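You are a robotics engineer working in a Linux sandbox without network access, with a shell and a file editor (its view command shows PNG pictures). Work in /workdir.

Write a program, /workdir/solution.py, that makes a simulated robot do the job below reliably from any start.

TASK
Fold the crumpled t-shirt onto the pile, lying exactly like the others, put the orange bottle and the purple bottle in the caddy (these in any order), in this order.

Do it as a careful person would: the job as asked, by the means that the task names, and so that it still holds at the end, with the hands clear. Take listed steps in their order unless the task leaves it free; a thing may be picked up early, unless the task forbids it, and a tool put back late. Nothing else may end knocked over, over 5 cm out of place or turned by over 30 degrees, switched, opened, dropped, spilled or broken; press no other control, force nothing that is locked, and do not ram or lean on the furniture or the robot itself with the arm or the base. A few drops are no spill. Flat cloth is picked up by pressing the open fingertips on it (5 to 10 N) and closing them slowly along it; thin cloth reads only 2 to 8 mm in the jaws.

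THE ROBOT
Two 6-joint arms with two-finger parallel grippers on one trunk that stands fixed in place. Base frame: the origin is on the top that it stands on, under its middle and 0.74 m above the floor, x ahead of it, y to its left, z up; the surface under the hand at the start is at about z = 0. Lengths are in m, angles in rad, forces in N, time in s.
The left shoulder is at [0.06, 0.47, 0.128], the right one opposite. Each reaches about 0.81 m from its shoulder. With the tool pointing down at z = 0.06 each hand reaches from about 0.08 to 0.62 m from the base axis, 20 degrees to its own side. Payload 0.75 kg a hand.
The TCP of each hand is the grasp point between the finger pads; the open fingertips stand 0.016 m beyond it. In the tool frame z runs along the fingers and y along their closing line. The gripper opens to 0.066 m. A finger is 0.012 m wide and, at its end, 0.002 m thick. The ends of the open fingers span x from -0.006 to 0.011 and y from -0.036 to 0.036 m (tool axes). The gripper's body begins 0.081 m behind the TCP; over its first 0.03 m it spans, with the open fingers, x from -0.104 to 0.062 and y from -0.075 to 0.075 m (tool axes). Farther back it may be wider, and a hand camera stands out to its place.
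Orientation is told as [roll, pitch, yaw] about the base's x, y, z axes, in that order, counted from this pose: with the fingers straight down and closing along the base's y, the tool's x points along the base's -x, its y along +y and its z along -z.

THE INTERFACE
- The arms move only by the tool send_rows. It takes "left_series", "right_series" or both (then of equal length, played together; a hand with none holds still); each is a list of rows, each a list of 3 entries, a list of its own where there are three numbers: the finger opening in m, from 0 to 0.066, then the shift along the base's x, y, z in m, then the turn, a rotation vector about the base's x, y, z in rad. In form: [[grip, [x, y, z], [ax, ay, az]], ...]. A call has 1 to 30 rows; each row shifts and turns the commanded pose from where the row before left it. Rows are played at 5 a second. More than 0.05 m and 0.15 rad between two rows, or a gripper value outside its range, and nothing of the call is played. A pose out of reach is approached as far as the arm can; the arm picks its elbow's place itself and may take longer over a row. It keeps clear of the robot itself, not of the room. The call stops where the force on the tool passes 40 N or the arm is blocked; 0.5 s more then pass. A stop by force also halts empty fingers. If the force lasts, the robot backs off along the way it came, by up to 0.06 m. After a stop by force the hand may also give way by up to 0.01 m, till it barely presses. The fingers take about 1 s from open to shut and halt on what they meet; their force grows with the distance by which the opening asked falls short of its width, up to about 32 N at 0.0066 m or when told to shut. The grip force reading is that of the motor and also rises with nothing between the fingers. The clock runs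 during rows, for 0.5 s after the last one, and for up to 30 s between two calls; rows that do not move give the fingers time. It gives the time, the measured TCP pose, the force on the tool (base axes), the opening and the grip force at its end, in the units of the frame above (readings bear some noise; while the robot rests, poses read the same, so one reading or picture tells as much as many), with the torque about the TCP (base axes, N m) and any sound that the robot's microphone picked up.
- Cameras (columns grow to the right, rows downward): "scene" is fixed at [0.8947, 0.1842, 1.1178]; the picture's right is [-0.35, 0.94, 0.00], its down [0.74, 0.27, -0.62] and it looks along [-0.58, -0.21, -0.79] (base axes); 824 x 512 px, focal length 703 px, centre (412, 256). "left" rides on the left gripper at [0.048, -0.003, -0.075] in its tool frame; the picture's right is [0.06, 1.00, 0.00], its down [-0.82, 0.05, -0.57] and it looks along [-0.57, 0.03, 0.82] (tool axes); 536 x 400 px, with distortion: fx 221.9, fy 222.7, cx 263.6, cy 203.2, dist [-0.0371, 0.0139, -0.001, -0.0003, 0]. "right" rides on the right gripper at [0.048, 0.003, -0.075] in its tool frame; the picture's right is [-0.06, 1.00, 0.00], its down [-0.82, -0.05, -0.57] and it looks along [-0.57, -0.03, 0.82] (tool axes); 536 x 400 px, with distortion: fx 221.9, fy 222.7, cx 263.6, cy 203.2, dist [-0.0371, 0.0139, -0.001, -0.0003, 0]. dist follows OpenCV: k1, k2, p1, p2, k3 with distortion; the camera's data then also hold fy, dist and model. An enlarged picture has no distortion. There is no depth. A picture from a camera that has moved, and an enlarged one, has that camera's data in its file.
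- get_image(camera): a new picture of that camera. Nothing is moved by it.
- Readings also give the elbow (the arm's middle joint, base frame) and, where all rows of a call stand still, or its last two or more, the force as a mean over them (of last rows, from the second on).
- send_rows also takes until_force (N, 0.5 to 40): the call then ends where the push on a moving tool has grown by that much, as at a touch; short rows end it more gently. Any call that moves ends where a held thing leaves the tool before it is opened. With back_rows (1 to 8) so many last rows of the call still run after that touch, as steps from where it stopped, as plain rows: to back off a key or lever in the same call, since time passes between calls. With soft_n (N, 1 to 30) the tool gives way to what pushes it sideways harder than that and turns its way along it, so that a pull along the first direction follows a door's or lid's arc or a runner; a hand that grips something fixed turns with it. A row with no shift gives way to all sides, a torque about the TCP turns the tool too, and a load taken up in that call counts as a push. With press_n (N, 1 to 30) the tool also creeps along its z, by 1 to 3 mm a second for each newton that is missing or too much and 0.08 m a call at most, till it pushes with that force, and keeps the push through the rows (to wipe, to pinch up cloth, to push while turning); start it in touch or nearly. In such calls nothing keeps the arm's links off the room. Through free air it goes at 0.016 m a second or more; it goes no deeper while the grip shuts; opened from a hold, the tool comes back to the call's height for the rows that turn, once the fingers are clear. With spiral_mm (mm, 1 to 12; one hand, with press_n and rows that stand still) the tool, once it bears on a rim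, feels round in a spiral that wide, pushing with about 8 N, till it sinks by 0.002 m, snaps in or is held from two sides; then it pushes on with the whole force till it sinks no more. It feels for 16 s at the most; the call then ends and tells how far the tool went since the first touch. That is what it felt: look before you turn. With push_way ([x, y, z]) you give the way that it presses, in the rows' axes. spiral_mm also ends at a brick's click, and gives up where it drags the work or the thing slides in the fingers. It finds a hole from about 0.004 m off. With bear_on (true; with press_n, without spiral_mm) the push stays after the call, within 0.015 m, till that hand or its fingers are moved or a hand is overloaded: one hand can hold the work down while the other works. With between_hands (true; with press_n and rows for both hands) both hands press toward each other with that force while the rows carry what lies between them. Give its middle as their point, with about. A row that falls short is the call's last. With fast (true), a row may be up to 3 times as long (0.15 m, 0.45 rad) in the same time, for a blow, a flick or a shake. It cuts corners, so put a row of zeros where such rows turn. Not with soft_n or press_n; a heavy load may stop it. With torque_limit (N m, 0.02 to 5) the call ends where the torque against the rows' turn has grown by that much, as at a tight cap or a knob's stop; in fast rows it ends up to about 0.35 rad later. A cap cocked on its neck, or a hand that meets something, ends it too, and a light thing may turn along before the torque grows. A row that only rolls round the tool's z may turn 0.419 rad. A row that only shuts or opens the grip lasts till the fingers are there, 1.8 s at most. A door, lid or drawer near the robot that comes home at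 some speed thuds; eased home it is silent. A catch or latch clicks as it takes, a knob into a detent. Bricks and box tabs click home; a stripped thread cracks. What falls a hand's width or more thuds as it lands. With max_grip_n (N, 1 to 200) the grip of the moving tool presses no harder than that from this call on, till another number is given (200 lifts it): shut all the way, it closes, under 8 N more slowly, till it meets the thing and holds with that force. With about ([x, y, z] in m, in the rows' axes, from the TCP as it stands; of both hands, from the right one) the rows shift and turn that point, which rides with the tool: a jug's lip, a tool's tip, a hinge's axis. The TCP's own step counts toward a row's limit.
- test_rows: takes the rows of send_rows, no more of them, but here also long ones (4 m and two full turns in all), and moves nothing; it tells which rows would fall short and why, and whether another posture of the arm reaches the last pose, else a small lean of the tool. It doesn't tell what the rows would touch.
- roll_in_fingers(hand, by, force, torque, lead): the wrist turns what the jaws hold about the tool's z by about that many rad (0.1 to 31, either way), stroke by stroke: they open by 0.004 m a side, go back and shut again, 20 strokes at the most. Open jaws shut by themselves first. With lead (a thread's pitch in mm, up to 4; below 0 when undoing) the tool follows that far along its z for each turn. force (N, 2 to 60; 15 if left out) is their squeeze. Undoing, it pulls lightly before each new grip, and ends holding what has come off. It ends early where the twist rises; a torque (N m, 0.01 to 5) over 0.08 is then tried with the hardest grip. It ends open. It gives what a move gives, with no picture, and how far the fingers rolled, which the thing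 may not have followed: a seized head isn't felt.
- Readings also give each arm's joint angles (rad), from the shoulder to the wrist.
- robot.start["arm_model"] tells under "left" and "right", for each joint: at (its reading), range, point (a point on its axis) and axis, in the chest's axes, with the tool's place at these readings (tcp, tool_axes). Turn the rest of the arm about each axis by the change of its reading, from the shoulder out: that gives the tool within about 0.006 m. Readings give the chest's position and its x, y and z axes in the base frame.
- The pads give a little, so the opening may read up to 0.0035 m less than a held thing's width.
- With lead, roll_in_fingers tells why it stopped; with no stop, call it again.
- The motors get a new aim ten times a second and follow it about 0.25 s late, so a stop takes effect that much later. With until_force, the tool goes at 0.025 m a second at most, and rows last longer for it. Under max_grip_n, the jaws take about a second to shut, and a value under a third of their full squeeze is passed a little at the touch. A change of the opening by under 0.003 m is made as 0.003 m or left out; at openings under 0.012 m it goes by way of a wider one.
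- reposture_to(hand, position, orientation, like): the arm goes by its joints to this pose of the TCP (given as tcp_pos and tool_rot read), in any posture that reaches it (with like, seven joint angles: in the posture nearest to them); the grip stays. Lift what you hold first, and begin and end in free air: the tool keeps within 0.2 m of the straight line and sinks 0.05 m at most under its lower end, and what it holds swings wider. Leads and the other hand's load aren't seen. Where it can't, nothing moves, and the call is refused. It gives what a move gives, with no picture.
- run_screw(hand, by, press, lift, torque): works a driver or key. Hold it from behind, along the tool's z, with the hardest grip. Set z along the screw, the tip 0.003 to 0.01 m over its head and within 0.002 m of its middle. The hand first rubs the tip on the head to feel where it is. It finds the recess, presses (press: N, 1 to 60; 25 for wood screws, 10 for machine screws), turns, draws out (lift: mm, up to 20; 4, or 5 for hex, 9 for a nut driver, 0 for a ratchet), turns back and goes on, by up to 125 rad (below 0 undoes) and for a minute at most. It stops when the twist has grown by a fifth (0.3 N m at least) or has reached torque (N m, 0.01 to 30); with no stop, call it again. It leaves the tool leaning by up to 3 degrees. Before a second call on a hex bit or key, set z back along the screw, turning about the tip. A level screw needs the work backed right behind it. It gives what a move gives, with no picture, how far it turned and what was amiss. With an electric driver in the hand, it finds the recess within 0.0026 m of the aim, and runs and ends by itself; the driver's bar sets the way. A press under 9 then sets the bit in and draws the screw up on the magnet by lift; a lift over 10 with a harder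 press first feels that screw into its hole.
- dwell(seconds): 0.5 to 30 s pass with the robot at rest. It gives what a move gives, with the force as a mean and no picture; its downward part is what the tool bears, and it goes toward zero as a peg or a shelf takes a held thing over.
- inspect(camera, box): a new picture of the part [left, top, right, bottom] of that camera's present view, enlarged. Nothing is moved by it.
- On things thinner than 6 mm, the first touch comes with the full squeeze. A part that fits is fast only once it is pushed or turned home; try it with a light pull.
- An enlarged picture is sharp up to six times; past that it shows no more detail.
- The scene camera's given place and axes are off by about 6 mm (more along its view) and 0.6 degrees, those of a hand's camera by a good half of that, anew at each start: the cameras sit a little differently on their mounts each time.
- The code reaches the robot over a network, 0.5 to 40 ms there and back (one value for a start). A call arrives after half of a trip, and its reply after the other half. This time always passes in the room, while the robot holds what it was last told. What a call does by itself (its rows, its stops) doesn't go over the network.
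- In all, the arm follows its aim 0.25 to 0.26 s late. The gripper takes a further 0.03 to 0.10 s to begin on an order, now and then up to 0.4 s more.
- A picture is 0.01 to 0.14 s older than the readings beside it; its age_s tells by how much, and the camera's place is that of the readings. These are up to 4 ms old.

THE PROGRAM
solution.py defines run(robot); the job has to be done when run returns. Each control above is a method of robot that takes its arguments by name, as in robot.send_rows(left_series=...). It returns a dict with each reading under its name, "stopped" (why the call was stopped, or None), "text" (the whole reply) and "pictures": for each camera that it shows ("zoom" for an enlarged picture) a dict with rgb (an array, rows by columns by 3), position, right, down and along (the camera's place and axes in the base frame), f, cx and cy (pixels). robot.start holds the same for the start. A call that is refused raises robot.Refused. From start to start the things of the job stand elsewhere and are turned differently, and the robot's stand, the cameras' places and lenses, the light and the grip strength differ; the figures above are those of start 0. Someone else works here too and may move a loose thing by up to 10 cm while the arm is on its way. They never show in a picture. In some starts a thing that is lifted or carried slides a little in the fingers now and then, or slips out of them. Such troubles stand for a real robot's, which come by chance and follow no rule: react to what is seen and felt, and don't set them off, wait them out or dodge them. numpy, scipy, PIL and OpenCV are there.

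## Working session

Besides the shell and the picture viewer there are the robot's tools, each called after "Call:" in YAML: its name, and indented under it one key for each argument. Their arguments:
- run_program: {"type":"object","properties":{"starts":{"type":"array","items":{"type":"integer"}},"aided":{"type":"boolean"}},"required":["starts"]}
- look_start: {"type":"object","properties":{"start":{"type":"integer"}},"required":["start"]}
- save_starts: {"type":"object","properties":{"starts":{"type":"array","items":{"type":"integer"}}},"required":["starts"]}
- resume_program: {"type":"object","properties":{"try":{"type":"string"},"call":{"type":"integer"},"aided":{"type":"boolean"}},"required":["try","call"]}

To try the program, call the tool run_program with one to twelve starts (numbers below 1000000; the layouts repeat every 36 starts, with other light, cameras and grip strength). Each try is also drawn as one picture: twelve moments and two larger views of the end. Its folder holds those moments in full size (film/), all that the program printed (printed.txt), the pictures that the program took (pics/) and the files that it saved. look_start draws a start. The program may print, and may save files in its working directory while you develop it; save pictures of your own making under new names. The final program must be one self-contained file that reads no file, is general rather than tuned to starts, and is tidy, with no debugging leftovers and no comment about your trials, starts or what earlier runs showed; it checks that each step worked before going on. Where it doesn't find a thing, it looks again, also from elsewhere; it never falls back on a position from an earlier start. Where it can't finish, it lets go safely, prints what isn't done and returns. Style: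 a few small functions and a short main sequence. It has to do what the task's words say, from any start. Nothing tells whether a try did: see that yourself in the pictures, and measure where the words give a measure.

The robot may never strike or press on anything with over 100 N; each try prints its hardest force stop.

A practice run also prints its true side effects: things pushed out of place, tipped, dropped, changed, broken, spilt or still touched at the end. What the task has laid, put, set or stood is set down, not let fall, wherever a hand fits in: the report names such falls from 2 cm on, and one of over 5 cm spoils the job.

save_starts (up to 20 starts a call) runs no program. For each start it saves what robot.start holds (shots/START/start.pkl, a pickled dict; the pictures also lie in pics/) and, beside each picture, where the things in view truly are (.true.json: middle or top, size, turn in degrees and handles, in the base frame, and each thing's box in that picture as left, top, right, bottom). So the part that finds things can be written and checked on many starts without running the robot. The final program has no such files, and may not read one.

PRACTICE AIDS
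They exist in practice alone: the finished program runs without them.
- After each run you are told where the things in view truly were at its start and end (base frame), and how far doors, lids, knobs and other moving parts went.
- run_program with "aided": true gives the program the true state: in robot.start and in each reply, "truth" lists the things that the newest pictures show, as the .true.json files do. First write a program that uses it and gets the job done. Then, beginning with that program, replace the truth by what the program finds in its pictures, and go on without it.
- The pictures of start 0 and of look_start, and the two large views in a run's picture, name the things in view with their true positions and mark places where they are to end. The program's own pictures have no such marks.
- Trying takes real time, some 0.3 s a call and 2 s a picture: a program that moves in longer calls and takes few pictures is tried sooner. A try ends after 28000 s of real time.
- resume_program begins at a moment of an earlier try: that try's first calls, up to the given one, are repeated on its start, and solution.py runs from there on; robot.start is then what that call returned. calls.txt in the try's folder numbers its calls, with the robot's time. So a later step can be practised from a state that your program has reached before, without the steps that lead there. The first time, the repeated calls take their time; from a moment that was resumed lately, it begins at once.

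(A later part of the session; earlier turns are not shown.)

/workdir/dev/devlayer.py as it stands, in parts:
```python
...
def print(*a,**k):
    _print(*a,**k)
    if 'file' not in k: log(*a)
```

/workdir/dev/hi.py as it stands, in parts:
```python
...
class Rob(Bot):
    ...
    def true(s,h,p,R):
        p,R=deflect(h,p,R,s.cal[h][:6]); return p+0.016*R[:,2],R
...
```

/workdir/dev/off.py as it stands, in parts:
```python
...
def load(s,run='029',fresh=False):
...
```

```bash
cd /workdir && cat src/e_bottles.py src/f_shirt.py
```

```text
# ---------------------------------------------------------------- the bottles

GRASP_HEIGHT = 0.036
OVERVIEW = [(0.22, -0.22, 0.33, 0, 0), (0.3, -0.38, 0.3, 20, 0), (0.2, -0.36, 0.28, 70, 0)]


def overview(arms):
    return [camera for view in OVERVIEW for camera in look(arms, right=view)]


def hover_over_bottle(arms, colour, guess, heading):
    """Brings the right hand over the bottle, following it if it is not where it was; gives its place."""
    for _ in range(5):
        guess = spot_bottle(arms, overview(arms), colour) if guess is None else guess
        if guess is None:
            break
        place = fit_bottle(arms, *look(arms, right=(*guess, 0.135, heading, 0)), colour)
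        if place is not None and np.hypot(*place - guess) < 0.015:
            return place
        guess = place
    raise Failed(f"the {colour} bottle is not to be seen")


def holds_bottle(arms):
    return abs(arms.width("right") - 2 * BOTTLE_RADIUS) < 0.007


def pick_bottle(arms, colour, guess, heading):
    for _ in range(3):
        guess = hover_over_bottle(arms, colour, guess, heading)
        arms.move({"right": (at(guess, 0.105),)})
        arms.move({"right": (at(guess, GRASP_HEIGHT),)}, step=0.025)
        arms.move({"right": (at(guess, GRASP_HEIGHT),)}, {"right": (None, None, 0)})
        if holds_bottle(arms):
            return
        arms.move({"right": (None, None, OPEN)})
    raise Failed(f"the {colour} bottle can't be gripped")


def set_bottle_down(arms, place, floor):
    """Lowers the bottle till it stands, and lets go."""
    arms.move({"right": (at(place, floor + GRASP_HEIGHT + 0.006),)}, step=0.02)
    arms.move({"right": (at(place, floor + GRASP_HEIGHT),)}, *[{"right": ()}] * 3, step=0.006, press_n=3)
    arms.move({"right": (None, None, 0.056)})
    arms.move({"right": (at(arms.tip("right"), 0.15),)}, step=0.03)


def clear_heading(place, others):
    """The heading at which the open fingers stay farthest from the other things."""
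    def clearance(heading):
        fingers = place + np.outer([-0.045, 0.045], direction(heading + 90))
        return min(0.07, np.linalg.norm(fingers[:, None] - others, axis=2).min()) - abs(heading - 25) / 5000
    return max(range(-50, 110, 10), key=clearance)


def rim(caddy):
    return GRID[abs(outside(GRID, caddy, CADDY)) < CELL / 2]


def bare_table(arms, cameras):
    """How far each cell is from anything that is not bare table top."""
    table, seen = votes(arms, cameras, 0, Map.table)
    return cv2.distanceTransform(morph(table > 0, cv2.MORPH_CLOSE, 7).astype(np.uint8), cv2.DIST_L2, 5) * CELL


def make_room(arms, cameras, bottles, caddy, limit):
    """Stands the bottles that are left of y = limit aside, to the right of it; updates their places."""
    room = bare_table(arms, cameras)
    for colour in sorted(bottles, key=lambda colour: bottles[colour][1]):
        if bottles[colour][1] < limit:
            continue
        other, = (bottles[name] for name in bottles if name != colour)
        clear = np.minimum(room, np.minimum(outside(GRID, caddy, CADDY), np.linalg.norm(GRID - other, axis=2) - 0.03))
        merit = np.minimum(clear, 0.07) - 0.05 * np.linalg.norm(GRID - bottles[colour], axis=2)
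        merit[(GRID[..., 1] > limit - 0.02) | (GRID[..., 0] < 0.24)] = -1
        spot = GRID[np.unravel_index(merit.argmax(), merit.shape)]
        obstacles = np.vstack([rim(caddy), other])
        pick_bottle(arms, colour, bottles[colour], clear_heading(bottles[colour], obstacles))
        way = np.linspace(arms.tip("right")[:2], spot, 40)
        height = 0.145 if np.linalg.norm(way[:, None] - obstacles, axis=2).min() < 0.06 else 0.07
        arms.move({"right": (at(way[0], height + 0.01),)},
                  {"right": (at(spot, height + 0.01), tool(clear_heading(spot, obstacles)))}, step=0.035)
        set_bottle_down(arms, spot, 0)
        bottles[colour] = spot


def find_caddy(arms, guess):
    """The caddy's pose, from two pictures taken over it."""
    for _ in range(3):
        cameras = overview(arms) if guess is None else [
            camera for heading in (5, 75)
            for camera in look(arms, right=(*guess[:2] - 0.045 * direction(heading), 0.22, heading, 0))]
        pose = fit_caddy(arms, cameras)
        if pose is not None and guess is not None and np.hypot(*pose[:2] - guess[:2]) < 0.04:
            return pose
        guess = pose
    raise Failed("the caddy is not to be seen")


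def stow_bottle(arms, colour, bottles, caddy, end):
    """Stands a bottle in one end (+1 or -1) of the caddy."""
    caddy = find_caddy(arms, caddy)
    heading = (caddy[2] + 55) % 180 - 55
    slot = caddy[:2] + end * 0.029 * direction(heading)
    other, = (bottles[name] for name in bottles if name != colour)
    pick_bottle(arms, colour, bottles[colour], clear_heading(bottles[colour], np.vstack([rim(caddy), other])))
    way = np.linspace(arms.tip("right")[:2], slot, 40)
    height = 0.15 if np.linalg.norm(way - other, axis=1).min() < 0.055 else 0.105
    arms.move({"right": (at(way[0], height),)})
    arms.move({"right": (at(slot, height), tool(heading))}, step=0.035)
    arms.move({"right": (at(slot, 0.095),)}, {"right": ()})
    snap(arms, "right")
    set_bottle_down(arms, slot, 0.004)
    bottles[colour] = hover_over_bottle(arms, colour, slot, heading)
    if outside(bottles[colour], caddy, CADDY) > -0.012:
        raise Failed(f"the {colour} bottle is not in the caddy")
    return caddy


# ---------------------------------------------------------------- the shirt

LENGTH, HEM = 0.43, 0.295
PAUSE = dict.fromkeys(SIDE, ())


def holding(arms, hands=SIDE):
    if any(arms.width(hand) < 0.0012 for hand in hands):
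        raise Failed("the cloth is not in the fingers")


def pinch(arms, grips, opening, z=0.003):
    """Presses the open fingertips on the cloth and closes them along it; grips: hand -> (place, axes)."""
    def stop(height):
        return {hand: (at(place, z + height), axes, opening) for hand, (place, axes) in grips.items()}

    still = dict.fromkeys(grips, ())
    arms.move(stop(0.14), stop(0.05), stop(0.012))
    arms.move(stop(0.001), step=0.008)
    arms.move(still, still, still, dict.fromkeys(grips, (None, None, 0)), press_n=7)
    holding(arms, grips)


def unroll(arms, ends, toward):
    """Lets go at `ends`: the leading finger lifts away and the other strokes the pinched edge out flat."""
    ahead = at(direction(toward), 0)
    axes = {hand: tilt(22, toward) @ arms.aim[hand] for hand in ends}

    def stop(stroke, rise):
        return {hand: (ends[hand] + ahead * (0.02 + stroke) + UP * (0.011 + rise), axes[hand], 0.06) for hand in ends}

    arms.move({hand: (ends[hand],) for hand in ends}, dict.fromkeys(ends, (None, None, 0.016)))
    arms.move(stop(0, 0), stop(0.04, 0.002), step=0.01)
    arms.move(stop(0.05, 0.1))


def fold_over(arms, ends, rise):
    """Carries what the hands hold in an arc to `ends` and lets go."""
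    starts = {hand: arms.tip(hand) for hand in ends}
    arms.move(*[{hand: (starts[hand] + (ends[hand] + 0.012 * UP - starts[hand]) * (1 - np.cos(angle)) / 2
                        + UP * np.sin(angle) * rise,) for hand in ends}
                for angle in np.radians([25, 50, 75, 90, 90, 110, 135, 160, 180])], step=0.025)
    holding(arms, ends)
    unroll(arms, ends, bearing(sum(ends[hand] - starts[hand] for hand in ends)))


def abreast(lane, half, *places):
    """Stops for both hands, `half` to either side of y = lane, at these (x, z)."""
    return [{hand: (vec(x, lane + side * half, z),) for hand, side in SIDE.items()} for x, z in places]


def spread_by_cuffs(arms, heap, lane):
    """Lifts the heap by its two farthest tips, the cuffs, and draws the body out flat, hem to the robot."""
    edge = shirt_outline(arms, heap, [0.19])
    spans = np.linalg.norm(edge[:, None] - edge, axis=2)
    right, left = sorted(edge[list(np.unravel_index(spans.argmax(), spans.shape))], key=lambda tip: tip[1])
    angle = bearing(left - right)
    left, right = left + frame(angle) @ vec(-0.026, 0.022), right + frame(angle) @ vec(0.027, 0.008)
    headings = {"left": angle - 180, "right": bearing(right - SHOULDER["right"][:2])}
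    pinch(arms, {"left": (left, tool(headings["left"])), "right": (right, tool(headings["right"]))}, 0.036)

    def stop(part, half, z):
        middle = (left + right) / 2 * (1 - part) + vec(0.24, lane) * part
        return {hand: (at(middle + side * half * direction(angle + (90 - angle) * part), z),
                       tool(headings[hand] + (90 - angle) * part)) for hand, side in SIDE.items()}

    arms.move(stop(0, 0.11, 0.07), stop(0.5, 0.175, 0.2), stop(1, 0.21, 0.34), stop(1, 0.22, 0.38), step=0.035)
    holding(arms)
    arms.move(*abreast(lane, 0.21, (0.08, 0.33)), PAUSE, step=0.03)
    arms.move(*abreast(lane, 0.21, (0.12, 0.27), (0.22, 0.18), (0.35, 0.07), (0.44, 0.015)), step=0.025)
    holding(arms)
    arms.move(dict.fromkeys(SIDE, (None, None, 0.036)))


def hem_corners(edge):
    hem = edge[edge[:, 0] < edge[:, 0].min() + 0.07]
    return {hand: hem[(hem @ direction(135 * side)).argmax()] for hand, side in SIDE.items()}


def collar_of(edge):
    """The middle between the collar's two tips, which bound the outline on its far side."""
    hull = cv2.convexHull(edge.astype(np.float32))[:, 0]
    sides = np.roll(hull, -1, 0) - hull
    facing = unit(sides)[:, 1] - (np.hypot(*sides.T) < 0.06)
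    return (hull + sides / 2)[facing.argmax()]


def hang_by_hem(arms, corners, lane):
    """Lifts the shirt by the corners of its hem and lays it down at full length."""
    if not 0.24 < np.hypot(*corners["left"] - corners["right"]) < 0.34:
        raise Failed("the hem does not lie open")
    pinch(arms, {hand: (corners[hand] + vec(0.013, -0.006 * side), tool()) for hand, side in SIDE.items()}, 0.04)
    x, half = arms.tip("left")[0], HEM / 2 - 0.01
    arms.move(*abreast(lane, half, (x + 0.02, 0.08), (x + 0.11, 0.22), (0.39, 0.33), (0.46, 0.44), (0.52, 0.45)),
              PAUSE, PAUSE, PAUSE, step=0.04)
    holding(arms)
    arms.move(*abreast(lane, half, (0.51, 0.4), (0.43, 0.31), (0.3, 0.19), (0.17, 0.07), (0.115, 0.02)), step=0.03)
    arms.move(*abreast(lane, half, (0.11, 0.008)), dict.fromkeys(SIDE, (None, None, 0.04)))


def lay_face_down(arms, lane):
    """Hangs the shirt by its hem till it lies straight and at full length; gives its outline and bearing."""
    for attempt in range(5):
        edge = shirt_outline(arms, vec(0.31, lane))
        corners, collar = hem_corners(edge), collar_of(edge)
        sides = [np.hypot(*collar - corner) for corner in corners.values()]
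        hem = np.hypot(*corners["left"] - corners["right"])
        log("flat?", corners, collar, np.round(sides, 3), round(hem, 3))
        if min(sides) > np.hypot(LENGTH, HEM / 2) - 0.012 - 0.005 * attempt and hem > HEM - 0.015 - 0.005 * attempt:
            return edge, bearing(collar - sum(corners.values()) / 2)
        hang_by_hem(arms, corners, lane)
    raise Failed("the shirt does not lie flat")


def fold_sides(arms, lane, edge, angle, width):
    """Folds in whatever is too wide, first near the hem and then at the sleeves; gives the strip's outline."""
    for _ in range(6):
        collar = collar_of(edge)
        along, across = ((edge - collar) @ frame(angle)).T
        for level, inset, span, rise, heights in ((0.04 - LENGTH, 0.006, width - 0.002, 0.07, (0.012, 0.012)),
                                                  (-0.125, 0.012, width + 0.015, 0.09, (0.015, 0.021))):
            out = {hand: (side * across[abs(along - level) < 0.008]).max() - inset for hand, side in SIDE.items()}
            wide = [hand for hand in SIDE if out[hand] > width / 2 + 0.02]
            if wide:
                break
        else:
            return edge
        log("fold", collar, round(angle, 1), out)
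        pinch(arms, {hand: (collar + frame(angle) @ vec(level, SIDE[hand] * out[hand]), tool(angle)) for hand in wide}, 0.036)
        for hand, z in zip(wide, heights):
            fold_over(arms, {hand: at(collar + frame(angle) @ vec(level + 0.003, SIDE[hand] * (span - out[hand])), z)}, rise)
            arms.move({hand: (vec(0.3, lane + SIDE[hand] * 0.23, 0.18),)})
        edge = shirt_outline(arms, vec(0.31, lane))
    raise Failed("the sides do not stay folded in")


def near_corners(edge, inset, least_half):
    """Two places just inside the end of the shirt that is nearest to the robot, `inset` from its sides."""
    end = edge[edge[:, 0] < np.percentile(edge[:, 0], 5) + 0.035]
    middle, half = (end[:, 1].max() + end[:, 1].min()) / 2, max(np.ptp(end[:, 1]) / 2 - inset, least_half)
    lines = {hand: middle + side * half for hand, side in SIDE.items()}
    return {hand: vec(end[abs(end[:, 1] - y) < 0.012, 0].min() + 0.012, y) for hand, y in lines.items()}, half


def halve(arms, edge, angle):
    """Folds the hem over towards the shoulders."""
    collar = collar_of(edge)
    grips, half = near_corners(edge, 0.016, 0.064)
    pinch(arms, {hand: (np.maximum(grips[hand], (0.11, -1)), tool(-90 * side, 25)) for hand, side in SIDE.items()},
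          0.04, 0.007)
    fold_over(arms, {hand: at(collar + frame(angle) @ vec(-0.085, side * half), 0.024) for hand, side in SIDE.items()}, 0.16)


def lay_on_pile(arms, grips, half, pile, angle, top):
    """Lifts the folded shirt by the corners of its fold and lays it on the pile, collar first and face up."""
    pinch(arms, {hand: (grips[hand], tool(-90 * side, 24)) for hand, side in SIDE.items()}, 0.045, 0.009)
    arms.move(*[{hand: (at(grips[hand] + vec(ahead, 0), z),) for hand in SIDE}
                for ahead, z in ((0.015, 0.07), (0.06, 0.17), (0.1, 0.25), (0.1, top + 0.29))], step=0.03)
    holding(arms)

    def stop(along, up):
        return {hand: (at(pile + frame(angle) @ vec(along, side * half), top + up), tool(angle - 90 * side, 24))
                for hand, side in SIDE.items()}

    arms.move(stop(-0.13, 0.27), PAUSE, PAUSE, step=0.03)
    holding(arms)
    arms.move(*[stop(*place) for place in ((-0.13, 0.23), (-0.1, 0.205), (-0.04, 0.15), (0.02, 0.095))], step=0.025)
    arms.move(stop(0.063, 0.048), stop(0.085, 0.025), step=0.02)
    unroll(arms, {hand: place for hand, (place, _) in stop(0.085, 0.022).items()}, angle)
```

```bash
cd /workdir && cat dev/devlayer.py dev/hooks.py dev/e28.py dev/off.py
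```

```text
import os, pickle, time
np.set_printoptions(precision=3, suppress=True, linewidth=170)
class Spy:
    """dev: logs every call and dumps the state for resuming"""
    def __init__(s,robot,n=0): s.r=robot; s.start=robot.start; s.Refused=robot.Refused; s.n=n; s.t0=time.time(); s.arms=None; s.truth=robot.start.get('truth'); s.tag=''; s.mem={}
    def __getattr__(s,name):
        def call(**kw):
            r=getattr(s.r,name)(**kw); s.n+=1
            if 'truth' in r: s.truth=r['truth']
            a=s.arms
            if a and name in('send_rows','dwell'):
                a.reply=r; import sys; f=sys._getframe(2); o=f"[{s.n}] {f.f_back.f_code.co_name}.{f.f_code.co_name}:{f.f_lineno} t={r['time_s']} w={time.time()-s.t0:.0f}"
                for h in SIDE:
                    if h+'_series' in kw or name=='dwell': o+=f" | {h[0]} {np.round(a.tip(h)*1000).astype(int)} F{np.round(r[h+'_ft_force']).astype(int)} g{r[h+'_gripper_width']}"
                ex={k:v for k,v in r.items() if not(k.startswith(('left_','right_','chest')) or 'joints allow' in k or k in('text','pictures','truth','time_s')) and v is not None}
                log(o,ex or "")
            s.dump(); return r
        return call
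    def dump(s):
        if s.arms:
            os.makedirs('st',exist_ok=True); d={k:v for k,v in s.arms.__dict__.items() if k!='robot'}; d['reply']={k:v for k,v in d['reply'].items() if k!='pictures'}
            pickle.dump((d,s.mem),open(f'st/{s.n}.pkl','wb'))
    def thing(s,name='painting t-shirt'): return next((t for t in s.truth or () if t['name']==name),None)
    def shot(s,box=(230,200,600,500)):
        s.inspect(camera='scene',box=list(box)); t=s.thing()
        if t: log('   truth own',t['own_corners'],'neck',t['neck'],'top',t['top_z'],'corners',t['corners'])
def begin(robot,run=None,n=0):
    spy=Spy(robot,n); a=Arms(spy); spy.arms=a
    if run:
        d=pickle.load(open(f'/workdir/runs/{run}/st/{n}.pkl','rb'))
        a.__dict__.update(d[0]); spy.mem=d[1]; a.reply=robot.start if 'left_tcp_pos' in robot.start else a.reply
    return spy,a
def save(path,rgb): cv2.imwrite(path,np.ascontiguousarray(rgb[...,::-1]) if rgb.ndim==3 else rgb)
def grid(im,x0,y0,res,step=0.1):
    im=im.copy(); H,W=im.shape[:2]
    for x in np.arange(np.ceil(x0/step-1e-6)*step,x0+H*res,step):
        r=int(round((x-x0)/res)); im[min(r,H-1),::4]=(255,255,0); cv2.putText(im,f'{x:.2f}',(0,r-2),0,0.4,(255,255,0),1)
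    for y in np.arange(np.ceil(y0/step-1e-6)*step,y0+W*res,step):
        c=int(round((y-y0)/res)); im[::4,min(c,W-1)]=(255,255,0); cv2.putText(im,f'{y:.2f}',(c+2,10),0,0.4,(255,255,0),1)
    return im
def dbg(name,rgb,masks=(),pts=(),box=(0.02,0.62,-0.26,0.38),k=2):
    x0,y0=GRID[0,0]; i0,i1=[int(round((x-x0)/CELL)) for x in box[:2]]; j0,j1=[int(round((y-y0)/CELL)) for y in box[2:]]
    im=cv2.resize(np.ascontiguousarray(rgb[i0:i1,j0:j1]).astype(np.uint8),None,fx=k,fy=k,interpolation=cv2.INTER_CUBIC)
    px=lambda p:(int(round((p[1]-box[2])/CELL*k+(k-1)/2)),int(round((p[0]-box[0])/CELL*k+(k-1)/2)))
    im=grid(im,box[0],box[2],CELL/k,0.05 if k>1 else 0.1)
    for m in masks:
        if m.any():
            for p in outline(m)[::2]: cv2.circle(im,px(p),0,(255,0,255))
    for p in pts: cv2.circle(im,px(p),3,(255,0,0),-1)
    if name: save(name,im)
    return im
def log(*a):
    with open('log.txt','a') as f: print(*a,file=f)
_print=print
def print(*a,**k):
    _print(*a,**k)
    if 'file' not in k: log(*a)
_so=shirt_outline
def shirt_outline(arms,*a,**k):
    global _gm
    e=_so(arms,*a,**k); spy=arms.robot; v=_gm
    m=np.zeros(GRID.shape[:2],np.uint8); cv2.fillPoly(m,[np.round((e-GRID[0,0])/CELL).astype(np.int32)[:,::-1]],1)
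    dbg(f'top{spy.n:03d}.png',v.rgb,[m],[collar_of(e)],box=(0.04,0.58,-0.24,0.36)); t=spy.thing(); np.save(f'edge{spy.n:03d}.npy',e)
    if t: log('   truth',t['own_corners'],'neck',t['neck'],'top',t['top_z'],'corners',t['corners'])
    return e
_g=garments
def garments(v):
    global _gm
    _gm=v; return _g(v)
def judge(spy):
    """truth: package corners in the frame of the pile's top shirt"""
    t=spy.thing(); p=[x for x in spy.truth or () if x['name']=='folded t-shirt']
    if t and p:
        p=max(p,key=lambda x:x['centre'][2]); F=frame(p['yaw']%180-90); c=np.array(p['centre'][:2])
        f=lambda q:np.round((np.array(q)[...,:2]-c)@F*1000).astype(int).tolist()
        print('> true corners',sorted(f(t['corners'])),'neck',f(t['neck']),'top',t['top_z'],'open',t['lies_open'])
def run(robot):
    spy,arms=begin(robot); M=spy.mem
    try:
        cams=survey(arms); pickle.dump((cams,[spy.truth]+[robot.start.get('truth')]),open('views.pkl','wb'))
        heap,pile=shirts_in(arms,cams); caddy=fit_caddy(arms,cams); bottles={c:spot_bottle(arms,cams,c) for c in('orange','purple')}
        r=rim(caddy); lane=max(0.03,(r[:,1]+np.where(r[:,0]<0.32,0.175,0.21)).max())
        log('>',heap,pile,caddy,bottles,round(lane,3)); M.update(heap=heap,pile=pile,caddy=caddy,bottles=bottles,lane=lane)
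        make_room(arms,cams,bottles,caddy,lane-0.33)
        spread_by_cuffs(arms,heap,max(lane,r[:,1].max()+0.22))
        edge,angle=lay_face_down(arms,lane); M.update(edge=edge,angle=angle)
        edge=fold_sides(arms,lane,edge,angle,0.189); M.update(edge=edge)
        halve(arms,edge,angle)
        edge=shirt_outline(arms,vec(0.36,lane),[0.16],0.012); grips,half=near_corners(edge,0.02,0.064); M.update(edge=edge,grips=grips,half=half)
        arms.rest('right'); home,cams=find_board(arms,vec(*pile,0)); dock=dock_for(home,edge); M.update(home=home,dock=dock)
        board,cams=slide_pile(arms,home,dock,0.035); box=extent(arms,cams,board,0.04); M.update(board=board,box=box); print('> board',home,dock,board)
        lay_on_pile(arms,grips,half,board[:2]+frame(board[2])@box.mean(0),board[2],0.05)
        arms.rest('right'); board,cams=find_board(arms,board); log('> laid',extent(arms,cams,board,0.07).ravel()); judge(spy); pickle.dump((cams,board),open('laid.pkl','wb'))
        dbg(f'top{spy.n:03d}.png',Map(arms,cams,0.07).rgb,box=(0.13,0.49,board[1]-0.2,board[1]+0.2),k=3)
        slide_pile(arms,board,way_home(board,home),0.025); arms.rest('left')
        for c,end in(('orange',1),('purple',-1)): caddy=stow_bottle(arms,c,bottles,caddy,end)
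        arms.rest('right')
    except Failed as e: print('FAILED',spy.n,str(e)[:300])
import glob,sys,os,pickle,time
exec(''.join(open(f).read() for f in sorted(glob.glob('/workdir/src/*.py')))+open('/workdir/dev/devlayer.py').read())
sys.path.insert(0,'/workdir/dev'); from mont import mont
STARTS=[0,2,3,6,7,9,10,19,21,25,29,31]
class A: pass
def load(s,run='029',fresh=False):
    cams,truths=pickle.load(open(f'/workdir/runs/{run}_start{s}/views.pkl','rb')); a=A(); f=f'/tmp/cal{run}_{s}.pkl'
    if os.path.exists(f) and not fresh: a.errors,a.lens=pickle.load(open(f,'rb'))
    else:
        free={h:clear_of_fingers([c for c in cams if c['hand']==h]) for h in SIDE}
        t=time.time(); a.errors=calibrate(cams,free); print(s,'cal time',round(time.time()-t,1))
        a.lens={h:dict(free=free[h]) for h in SIDE}
        for h in SIDE: a.lens[h]['tint']=table_tint(a,[c for c in cams if c['hand']==h])
        pickle.dump((a.errors,a.lens),open(f,'wb'))
    T={}
    for t in truths:
        for x in t: T.setdefault(x['name'],x)
    return a,cams,T
```

```bash
cd /workdir && ls runs | tail -14 && ls runs/033_start14 | head -50 && cat runs/033_start14/log.txt | cut -c1-200 | tail -90
```

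```text
032_start6
032_start8
033_start0
033_start1
033_start10
033_start11
033_start14
033_start2
033_start20
033_start25
033_start29
033_start31
033_start33
033_start6
calls.txt
edge038.npy
edge052.npy
edge065.npy
edge084.npy
edge103.npy
edge114.npy
film
film.png
laid.pkl
log.txt
pics
printed.txt
solution.py
st
top038.png
top052.png
top065.png
top084.png
top103.png
top114.png
top143.png
views.pkl
[54] hang_by_hem.pinch:722 t=72.2 w=635 | l [196 152   3] F[-1 -2  2] g0.0403 | r [ 216 -124    3] F[0 0 1] g0.0396 
[55] hang_by_hem.pinch:723 t=74.1 w=663 | l [197 149   0] F[ 1 -2  8] g0.0033 | r [ 217 -119   -1] F[0 4 9] g0.0033 
[56] lay_face_down.hang_by_hem:797 t=79.1 w=733 | l [518 164 443] F[-1 -1 -1] g0.003 | r [ 521 -105  437] F[-5 -3 -6] g0.0033 
[57] lay_face_down.hang_by_hem:800 t=84.1 w=786 | l [117 172  27] F[ 0 -3  2] g0.0033 | r [ 114 -112   32] F[1 4 2] g0.0033 
[58] lay_face_down.hang_by_hem:801 t=85.7 w=799 | l [111 169   6] F[1 0 2] g0.0403 | r [ 109 -110    6] F[0 0 2] g0.0403 
[59] look.rise:182 t=87.0 w=808 | l [109 171 140] F[ 0  1 -3] g0.0403 | r [ 112 -115  138] F[ 0  1 -2] g0.0403 
[60] shirt_outline.look:395 t=90.3 w=812 | l [309 270 296] F[-2  2 -4] g0.0644 | r [ 308 -206  298] F[-4 -2 -4] g0.0659 
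[63] shirt_outline.look:395 t=91.5 w=815 | l [308 190 289] F[-3  3 -3] g0.0644 | r [ 309 -130  288] F[-3 -4 -3] g0.0659 
   truth [[0.095, -0.112, 0.003], [0.097, 0.182, 0.002], [0.388, 0.207, 0.005], [0.405, -0.155, 0.009]] neck [0.515, 0.025, 0.002] top 0.037 corners [[0.445, -0.175, 0.005], [0.443, 0.21, 0.006], [0.0
flat? {'left': array([0.096, 0.178]), 'right': array([ 0.088, -0.11 ])} [0.525 0.019] [0.458 0.456] 0.288
fold [0.525 0.019] -2.0 {'left': np.float64(0.14584886685139986), 'right': np.float64(0.15651683177794237)}
[66] fold_sides.pinch:721 t=95.7 w=822 | l [142 180  23] F[ 1 -1  2] g0.0363 | r [ 133 -124   21] F[0 0 1] g0.0363 
[67] fold_sides.pinch:722 t=96.8 w=830 | l [141 177   3] F[0 0 3] g0.0363 | r [ 129 -124    3] F[0 1 2] g0.0363 
[68] fold_sides.pinch:723 t=98.7 w=849 | l [142 174   0] F[ 1 -3  8] g0.0022 | r [ 129 -119   -1] F[1 3 9] g0.0022 
[69] fold_sides.fold_over:743 t=101.9 w=879 | l [140  79  24] F[ 1 -1  2] g0.0022 
[70] fold_over.unroll:735 t=103.0 w=893 | l [140  74  10] F[ 0 -1  1] g0.0163 
[71] fold_over.unroll:736 t=105.2 w=916 | l [137  17  20] F[-1  5  0] g0.0599 
[72] fold_over.unroll:737 t=106.3 w=927 | l [138   3 110] F[-1  0 -2] g0.0599 
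[73] run.fold_sides:835 t=108.2 w=947 | l [295 258 186] F[ 0  0 -3] g0.0599 
[74] fold_sides.fold_over:743 t=111.6 w=975 | r [137  -5  19] F[ 0 -2  2] g0.0022 
[75] fold_over.unroll:735 t=112.7 w=986 | r [137   3  12] F[ 1 -1  2] g0.0163 
[76] fold_over.unroll:736 t=114.9 w=1005 | r [142  60  21] F[-1 -5  0] g0.0603 
[77] fold_over.unroll:737 t=116.0 w=1014 | r [141  73 105] F[ 0  1 -2] g0.0603 
[78] run.fold_sides:835 t=118.2 w=1018 | r [ 301 -194  198] F[4 3 1] g0.0603 
[79] shirt_outline.look:395 t=121.5 w=1024 | l [313 269 294] F[-3  2 -4] g0.0659 | r [ 307 -214  291] F[-2 -2 -3] g0.0659 
[82] shirt_outline.look:395 t=122.7 w=1028 | l [311 192 288] F[-4  3 -3] g0.0659 | r [ 311 -128  290] F[-4 -4 -4] g0.0659 
   truth [[0.11, 0.035, 0.012], [0.109, 0.071, 0.017], [0.378, 0.208, 0.005], [0.37, -0.147, 0.009]] neck [0.501, 0.021, 0.002] top 0.034 corners [[0.519, 0.075, 0.002], [0.361, 0.218, 0.008], [0.09, 
fold [0.51  0.014] -2.0 {'left': np.float64(0.1877923907461978), 'right': np.float64(0.18266383329656738)}
[85] fold_sides.pinch:721 t=126.8 w=1037 | l [391 203  21] F[0 0 1] g0.0359 | r [ 376 -166   20] F[0 1 1] g0.0366 
[86] fold_sides.pinch:722 t=128.0 w=1057 | l [392 205   4] F[ 1 -1  6] g0.0359 | r [ 379 -164    3] F[-1  0  3] g0.0366 
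[87] fold_sides.pinch:723 t=129.9 w=1083 | l [392 205   3] F[-1  0  8] g0.0033 | r [ 380 -161    0] F[-1 -1  9] g0.0033 
[88] fold_sides.fold_over:743 t=133.7 w=1125 | l [388  37  23] F[ 1 -1  3] g0.0033 
[89] fold_over.unroll:735 t=139.4 w=1187 | l [388  38  11] F[-2  3  1] g0.0163 
[90] fold_over.unroll:736 t=141.8 w=1217 | l [387 -25  25] F[-5  6 -1] g0.0607 
[91] fold_over.unroll:737 t=143.0 w=1230 | l [389 -36 112] F[-2  2 -3] g0.0607 
[92] run.fold_sides:835 t=145.1 w=1253 | l [303 253 198] F[ 2 -2  1] g0.0607 
[93] fold_sides.fold_over:743 t=148.9 w=1302 | r [390  -8  27] F[1 0 2] g0.0033 
[94] fold_over.unroll:735 t=150.0 w=1317 | r [387  -4  20] F[-2 -4  1] g0.0163 
[95] fold_over.unroll:736 t=152.3 w=1354 | r [387  56  30] F[-5 -6 -1] g0.0596 
[96] fold_over.unroll:737 t=153.7 w=1371 | r [395  69 124] F[-3 -5 -2] g0.0596 
[97] run.fold_sides:835 t=155.6 w=1381 | r [ 301 -196  191] F[3 3 1] g0.0596 
[98] shirt_outline.look:395 t=159.0 w=1385 | l [308 273 291] F[-4  2 -4] g0.0636 | r [ 308 -214  291] F[-3 -2 -4] g0.0655 
[101] shirt_outline.look:395 t=160.2 w=1389 | l [308 192 290] F[-3  3 -2] g0.0636 | r [ 310 -129  289] F[-2 -4 -3] g0.0655 
   truth [[0.116, 0.03, 0.012], [0.116, 0.07, 0.016], [0.373, 0.059, 0.015], [0.379, 0.009, 0.024]] neck [0.504, 0.016, 0.002] top 0.053 corners [[0.506, 0.095, 0.007], [0.093, 0.118, 0.002], [0.091, 
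[104] halve.pinch:721 t=162.9 w=1395 | l [112 102  24] F[ 0 -1  2] g0.04 | r [109 -33  25] F[-1  0  1] g0.0396 
[105] halve.pinch:722 t=164.2 w=1407 | l [109 104   8] F[ 0 -1  3] g0.04 | r [109 -34   8] F[0 1 2] g0.0396 
[106] halve.pinch:723 t=166.2 w=1430 | l [112 101   4] F[ 0  2 10] g0.0041 | r [113 -30   5] F[ 0 -4  8] g0.0037 
[107] halve.fold_over:743 t=171.5 w=1523 | l [429  83  31] F[ 1 -2  2] g0.0037 | r [421 -56  32] F[ 0 -1  1] g0.0037 
[108] fold_over.unroll:735 t=172.7 w=1541 | l [433  82  24] F[2 0 1] g0.0159 | r [429 -57  22] F[1 1 2] g0.0155 
[109] fold_over.unroll:736 t=174.8 w=1568 | l [490  80  30] F[-5  4 -1] g0.0596 | r [486 -61  32] F[-5 -4  0] g0.0603 
[110] fold_over.unroll:737 t=176.0 w=1580 | l [502  74 118] F[ 0  0 -3] g0.0596 | r [497 -60 117] F[ 1  0 -2] g0.0603 
[111] look.rise:182 t=176.7 w=1581 | l [504  74 151] F[ 0  0 -2] g0.0596 | r [499 -59 149] F[ 1  1 -2] g0.0603 
[112] shirt_outline.look:395 t=178.7 w=1584 | l [366 190 301] F[-1  0 -3] g0.0655 | r [ 368 -128  300] F[ 1  2 -2] g0.0659 
   truth [[0.456, 0.002, 0.012], [0.468, 0.049, 0.012], [0.369, 0.059, 0.014], [0.376, 0.005, 0.022]] neck [0.501, 0.018, 0.002] top 0.043 corners [[0.5, 0.095, 0.007], [0.295, 0.119, 0.004], [0.285, 
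[115] run.rest:187 t=181.2 w=1589 | r [ 275 -298  263] F[2 3 1] g0.0659 
[116] find_board.look:395 t=184.5 w=1593 | l [221 350 323] F[ 2 -2  1] g0.0655 
[118] find_board.look:395 t=186.1 w=1596 | l [218 508 311] F[1 0 3] g0.0655 
[120] slide_pile.push_board:543 t=191.0 w=1603 | l [365 543  15] F[1 1 2] g0.0655 
[121] slide_pile.push_board:544 t=192.1 w=1605 | l [366 542   3] F[ 0  2 20] g0.0659 
[122] slide_pile.push_board:545 t=195.6 w=1611 | l [303 368   8] F[4 3 5] g0.0655 
[123] slide_pile.push_board:546 t=197.2 w=1613 | l [305 410 166] F[ 0 -1 -2] g0.0655 
[124] find_board.look:395 t=200.5 w=1618 | l [174 216 311] F[-1  3 -5] g0.0655 
[126] find_board.look:395 t=202.1 w=1621 | l [190 355 315] F[ 2 -2  2] g0.0655 
> board [  0.335   0.416 -19.463] [  0.29   0.26 -12.  ] [  0.296   0.263 -12.36 ]
[128] lay_on_pile.pinch:721 t=206.0 w=1631 | l [301  99  22] F[ 1 -1  2] g0.0466 | r [295 -55  25] F[0 0 2] g0.0455 
[129] lay_on_pile.pinch:722 t=206.9 w=1641 | l [304  97   9] F[-1  2  4] g0.0466 | r [295 -52   9] F[ 0 -1  3] g0.0455 
[130] lay_on_pile.pinch:723 t=209.1 w=1668 | l [306  95   7] F[-2  4 10] g0.007 | r [297 -49   7] F[-1 -4 10] g0.0059 
[131] run.lay_on_pile:860 t=212.3 w=1703 | l [402  93 330] F[-5  4 -6] g0.007 | r [393 -44 317] F[ 0  0 -2] g0.0059 
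[132] run.lay_on_pile:868 t=215.6 w=1729 | l [189 364 328] F[ 1 -2  2] g0.0067 | r [154 216 326] F[-1 -7 -4] g0.0056 
[133] run.lay_on_pile:870 t=218.6 w=1753 | l [327 336 141] F[-3 -1 -1] g0.0067 | r [303 185 148] F[-3 -8 -1] g0.0056 
[134] run.lay_on_pile:871 t=220.3 w=1772 | l [400 319  72] F[-4  0  0] g0.007 | r [362 175  76] F[-5 -8  0] g0.0056 
[135] lay_on_pile.unroll:735 t=221.5 w=1783 | l [402 318  72] F[ 2 -1  1] g0.0159 | r [368 175  71] F[-1 -3  1] g0.0155 
[136] lay_on_pile.unroll:736 t=223.6 w=1807 | l [454 306  85] F[-5  0  0] g0.0603 | r [426 163  85] F[0 2 2] g0.0603 
[137] lay_on_pile.unroll:737 t=224.8 w=1819 | l [468 303 174] F[ 0  0 -2] g0.0603 | r [436 160 156] F[ 2  1 -2] g0.0603 
[138] rest.rise:182 t=225.5 w=1822 | r [437 163 202] F[ 0  0 -2] g0.0603 
[139] run.rest:187 t=228.8 w=1825 | r [ 281 -302  281] F[2 2 2] g0.0659 
[140] find_board.look:395 t=232.3 w=1830 | l [175 215 319] F[-2  4 -4] g0.0659 
[142] find_board.look:395 t=233.9 w=1833 | l [195 361 312] F[ 1 -2  2] g0.0659 
> laid [-0.116 -0.099  0.127  0.095]
> true corners [[-104, -89], [-101, 90], [121, -91], [128, 75]] neck [-112, 2] top 0.085 open 0.32
[144] slide_pile.push_board:543 t=238.4 w=1839 | l [254 137  16] F[ 1 -1  2] g0.0659 
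[145] slide_pile.push_board:544 t=239.6 w=1841 | l [257 140  -1] F[-1 -3 13] g0.0655 
[146] slide_pile.push_board:545 t=242.9 w=1854 | l [291 319   0] F[ 2 -4  4] g0.0659 
[147] slide_pile.push_board:546 t=244.4 w=1859 | l [272 278 161] F[ 0  0 -2] g0.0659 
[148] find_board.look:395 t=247.8 w=1863 | l [198 383 314] F[ 0  0 -4] g0.0659 
[150] find_board.look:395 t=249.4 w=1866 | l [247 526 314] F[-2  0 -4] g0.0659 
[152] slide_pile.push_board:543 t=253.8 w=1872 | l [203 280  18] F[ 0 -1  1] g0.0659 
[153] slide_pile.push_board:544 t=254.9 w=1873 | l [204 281   0] F[-2 -2 14] g0.0655 
[154] slide_pile.push_board:545 t=259.9 w=1889 | l [185 359  13] F[ 8 -5  6] g0.0659 {'left hand out of reach, approached as far as the arm can': "row 22 (row 22: the arm would meet the robot's body; 
FAILED 154 a move was cut short (["row 22 (row 22: the arm would meet the robot's body; short by 0.001 m and 0.105 rad)"])
```

View /workdir/start0/pics/000_scene.png

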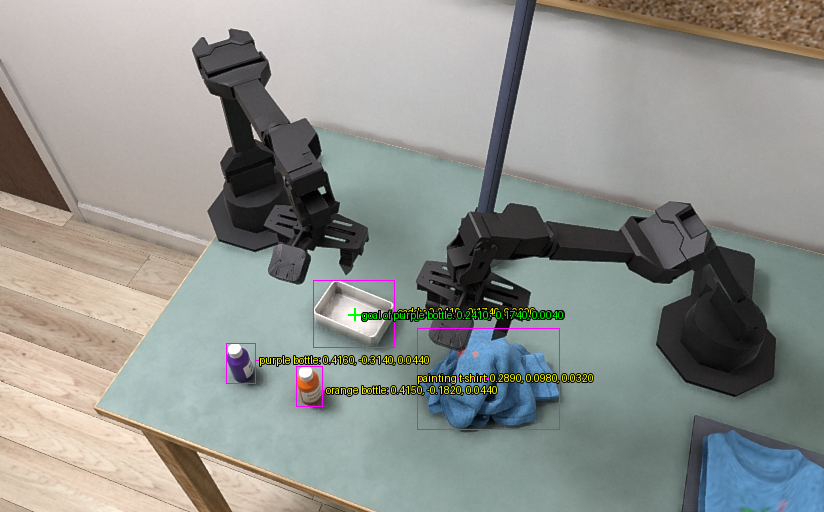

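```bash
cd /workdir && for s in 0 1 2 6 10 11 14 20 25 29 31 33; do echo -n "$s lane $(grep -m1 '^> \[' runs/033_start$s/log.txt | awk '{print $NF}') "; grep '> board' runs/033_start$s/log.txt | tr -s ' '; echo; done | grep -v '^$'; ls shots | tr '\n' ' '; python3 - <<'E'
import json,glob
f=sorted(glob.glob('/workdir/shots/0/pics/*scene*.true.json')+glob.glob('/workdir/shots/0/*scene*.true.json'))
print(f); print(open(f[0]).read()[:2500])
E
```

```text
0 lane 0.071 > board [ 0.356 0.554 -0.435] [ 0.31 0.303 -8. ] [ 0.333 0.299 -9.131]
1 lane 0.03 > board [ 0.354 0.495 -11.247] [ 0.29 0.246 -8. ] [ 0.306 0.241 -9.028]
2 lane 0.03 > board [0.318 0.51 9.324] [ 0.32 0.288 -8. ] [ 0.32 0.303 -9.388]
6 lane 0.03 > board [ 0.387 0.531 -14.822] [ 0.3 0.295 -12. ] [ 0.325 0.288 -13.1 ]
10 lane 0.063 
11 lane 0.03 > board [0.389 0.529 2.545] [ 0.33 0.258 -8. ] [ 0.327 0.262 -10.118]
14 lane 0.03 > board [ 0.335 0.416 -19.463] [ 0.29 0.26 -12. ] [ 0.296 0.263 -12.36 ]
20 lane 0.03 
25 lane 0.03 
29 lane 0.03 
31 lane 0.076 > board [ 0.36 0.547 -24.327] [ 0.34 0.32 -4. ] [ 0.306 0.322 -4.947]
33 lane 0.077 
0 1 10 11 12 13 14 15 16 17 18 19 2 20 21 22 23 24 25 26 27 28 29 3 30 31 32 33 34 35 36 37 4 5 6 7 72 73 8 9 ['/workdir/shots/0/pics/000_scene.true.json']
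{"time_s": 0.0, "things": [{"name": "painting t-shirt", "centre": [0.289, 0.098, 0.032], "corners": [[0.374, 0.023, 0.004], [0.273, 0.225, 0.009], [0.203, 0.166, 0.002], [0.332, -0.017, 0.003]], "top_z": 0.111, "own_corners": [[0.367, 0.082, 0.001], [0.295, 0.093, 0.001], [0.267, 0.207, 0.001], [0.322, 0.009, 0.001]], "lies_open": 0.21, "neck": [0.213, 0.142, 0.005], "box": [417, 328, 559, 429]}, {"name": "orange bottle", "centre": [0.415, -0.182, 0.044], "size": [0.038, 0.038, 0.088], "yaw": 152.0, "tilt": 0, "foot_top_z": [0.0, 0.088], "box": [296, 366, 322, 406]}, {"name": "paint caddy", "top": [0.241, -0.174, 0.004], "size": [0.124, 0.079], "yaw": 84.0}, {"name": "purple bottle", "centre": [0.416, -0.314, 0.044], "size": [0.038, 0.038, 0.088], "yaw": -143.0, "tilt": 0, "foot_top_z": [0.0, 0.088], "box": [226, 343, 255, 383]}, {"name": "caddy", "centre": [0.241, -0.174, 0.02], "size": [0.13, 0.085, 0.04], "yaw": 84.0, "tilt": 0, "foot_top_z": [0.0, 0.04], "box": [313, 280, 394, 347]}]}
```

```bash
cd /workdir && python3 - <<'E'
import json,glob
import numpy as np
for s in range(36):
    T={}
    for f in glob.glob(f'shots/{s}/pics/*.true.json'):
        for t in json.load(open(f))['things']: T.setdefault(t['name'],t)
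    c=T['caddy']; a=np.radians(c['yaw']); R=np.array([[np.cos(a),-np.sin(a)],[np.sin(a),np.cos(a)]])
    r=np.array([[x,y] for x in np.linspace(-.065,.065,9) for y in (-.0425,.0425)])@R.T+c['centre'][:2]
    lane=max(0.03,(r[:,1]+np.where(r[:,0]<0.32,0.175,0.21)).max())
    b=[t for n,t in T.items() if 'board' in n or 'folded' in n]
    print(s,'lane',round(lane,3),'caddy',c['centre'][:2],c['yaw'],'o',T['orange bottle']['centre'][:2],'p',T['purple bottle']['centre'][:2],[(t['centre'][:2],t['yaw']) for t in b[:1]])
E
```

```text
0 lane 0.07 caddy [0.241, -0.174] 84.0 o [0.415, -0.182] p [0.416, -0.314] []
1 lane 0.03 caddy [0.286, -0.271] -86.0 o [0.444, -0.199] p [0.389, -0.338] [([0.35, 0.497], 80.0)]
2 lane 0.03 caddy [0.263, -0.24] -50.0 o [0.436, -0.185] p [0.408, -0.296] []
3 lane 0.03 caddy [0.258, -0.292] 90.0 o [0.437, -0.242] p [0.35, -0.348] []
4 lane 0.03 caddy [0.257, -0.357] 74.0 o [0.371, -0.307] p [0.434, -0.386] [([0.324, 0.429], 78.0)]
5 lane 0.03 caddy [0.27, -0.267] 87.0 o [0.435, -0.262] p [0.368, -0.388] [([0.378, 0.463], 66.0)]
6 lane 0.03 caddy [0.229, -0.238] 97.0 o [0.361, -0.21] p [0.353, -0.302] []
7 lane 0.03 caddy [0.252, -0.222] 96.0 o [0.402, -0.144] p [0.437, -0.265] []
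8 lane 0.03 caddy [0.271, -0.223] 122.0 o [0.411, -0.212] p [0.43, -0.342] [([0.357, 0.493], 70.0)]
9 lane 0.03 caddy [0.255, -0.269] 130.0 o [0.437, -0.28] p [0.432, -0.368] []
10 lane 0.066 caddy [0.269, -0.187] 123.0 o [0.442, -0.206] p [0.426, -0.299] []
11 lane 0.03 caddy [0.259, -0.226] 99.0 o [0.421, -0.157] p [0.39, -0.302] []
12 lane 0.03 caddy [0.192, -0.233] 114.0 o [0.401, -0.253] p [0.333, -0.363] [([0.333, 0.493], 93.0)]
13 lane 0.03 caddy [0.227, -0.235] 74.0 o [0.432, -0.16] p [0.419, -0.301] []
14 lane 0.03 caddy [0.208, -0.322] 75.0 o [0.362, -0.279] p [0.314, -0.393] [([0.335, 0.422], 72.0)]
15 lane 0.03 caddy [0.22, -0.24] 100.0 o [0.45, -0.231] p [0.367, -0.261] []
16 lane 0.03 caddy [0.226, -0.259] 117.0 o [0.409, -0.167] p [0.418, -0.268] []
17 lane 0.03 caddy [0.236, -0.239] 76.0 o [0.369, -0.221] p [0.33, -0.324] []
18 lane 0.043 caddy [0.27, -0.218] 74.0 o [0.404, -0.212] p [0.376, -0.297] []
19 lane 0.03 caddy [0.255, -0.255] 85.0 o [0.404, -0.176] p [0.358, -0.305] []
20 lane 0.03 caddy [0.282, -0.269] 59.0 o [0.442, -0.286] p [0.417, -0.356] [([0.306, 0.423], 76.0)]
21 lane 0.03 caddy [0.301, -0.24] -107.0 o [0.424, -0.135] p [0.426, -0.317] []
22 lane 0.03 caddy [0.25, -0.266] 79.0 o [0.408, -0.17] p [0.372, -0.309] []
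23 lane 0.03 caddy [0.248, -0.321] 97.0 o [0.419, -0.273] p [0.428, -0.35] [([0.344, 0.431], 105.0)]
24 lane 0.03 caddy [0.262, -0.238] 80.0 o [0.41, -0.248] p [0.399, -0.362] []
25 lane 0.03 caddy [0.132, -0.25] 97.0 o [0.336, -0.13] p [0.279, -0.255] []
26 lane 0.03 caddy [0.223, -0.236] 10.0 o [0.438, -0.176] p [0.438, -0.265] []
27 lane 0.03 caddy [0.259, -0.235] 74.0 o [0.443, -0.186] p [0.436, -0.296] [([0.366, 0.515], 108.0)]
28 lane 0.03 caddy [0.231, -0.327] 63.0 o [0.457, -0.207] p [0.348, -0.405] []
29 lane 0.03 caddy [0.223, -0.268] 37.0 o [0.407, -0.131] p [0.384, -0.272] []
30 lane 0.03 caddy [0.222, -0.234] 56.0 o [0.409, -0.128] p [0.363, -0.259] []
31 lane 0.07 caddy [0.279, -0.194] -103.0 o [0.412, -0.141] p [0.432, -0.292] []
32 lane 0.036 caddy [0.243, -0.204] 90.0 o [0.412, -0.128] p [0.365, -0.312] []
33 lane 0.073 caddy [0.259, -0.178] 111.0 o [0.411, -0.157] p [0.379, -0.256] []
34 lane 0.03 caddy [0.247, -0.232] 53.0 o [0.449, -0.256] p [0.403, -0.332] []
35 lane 0.06 caddy [0.246, -0.19] 72.0 o [0.442, -0.201] p [0.364, -0.306] []
```

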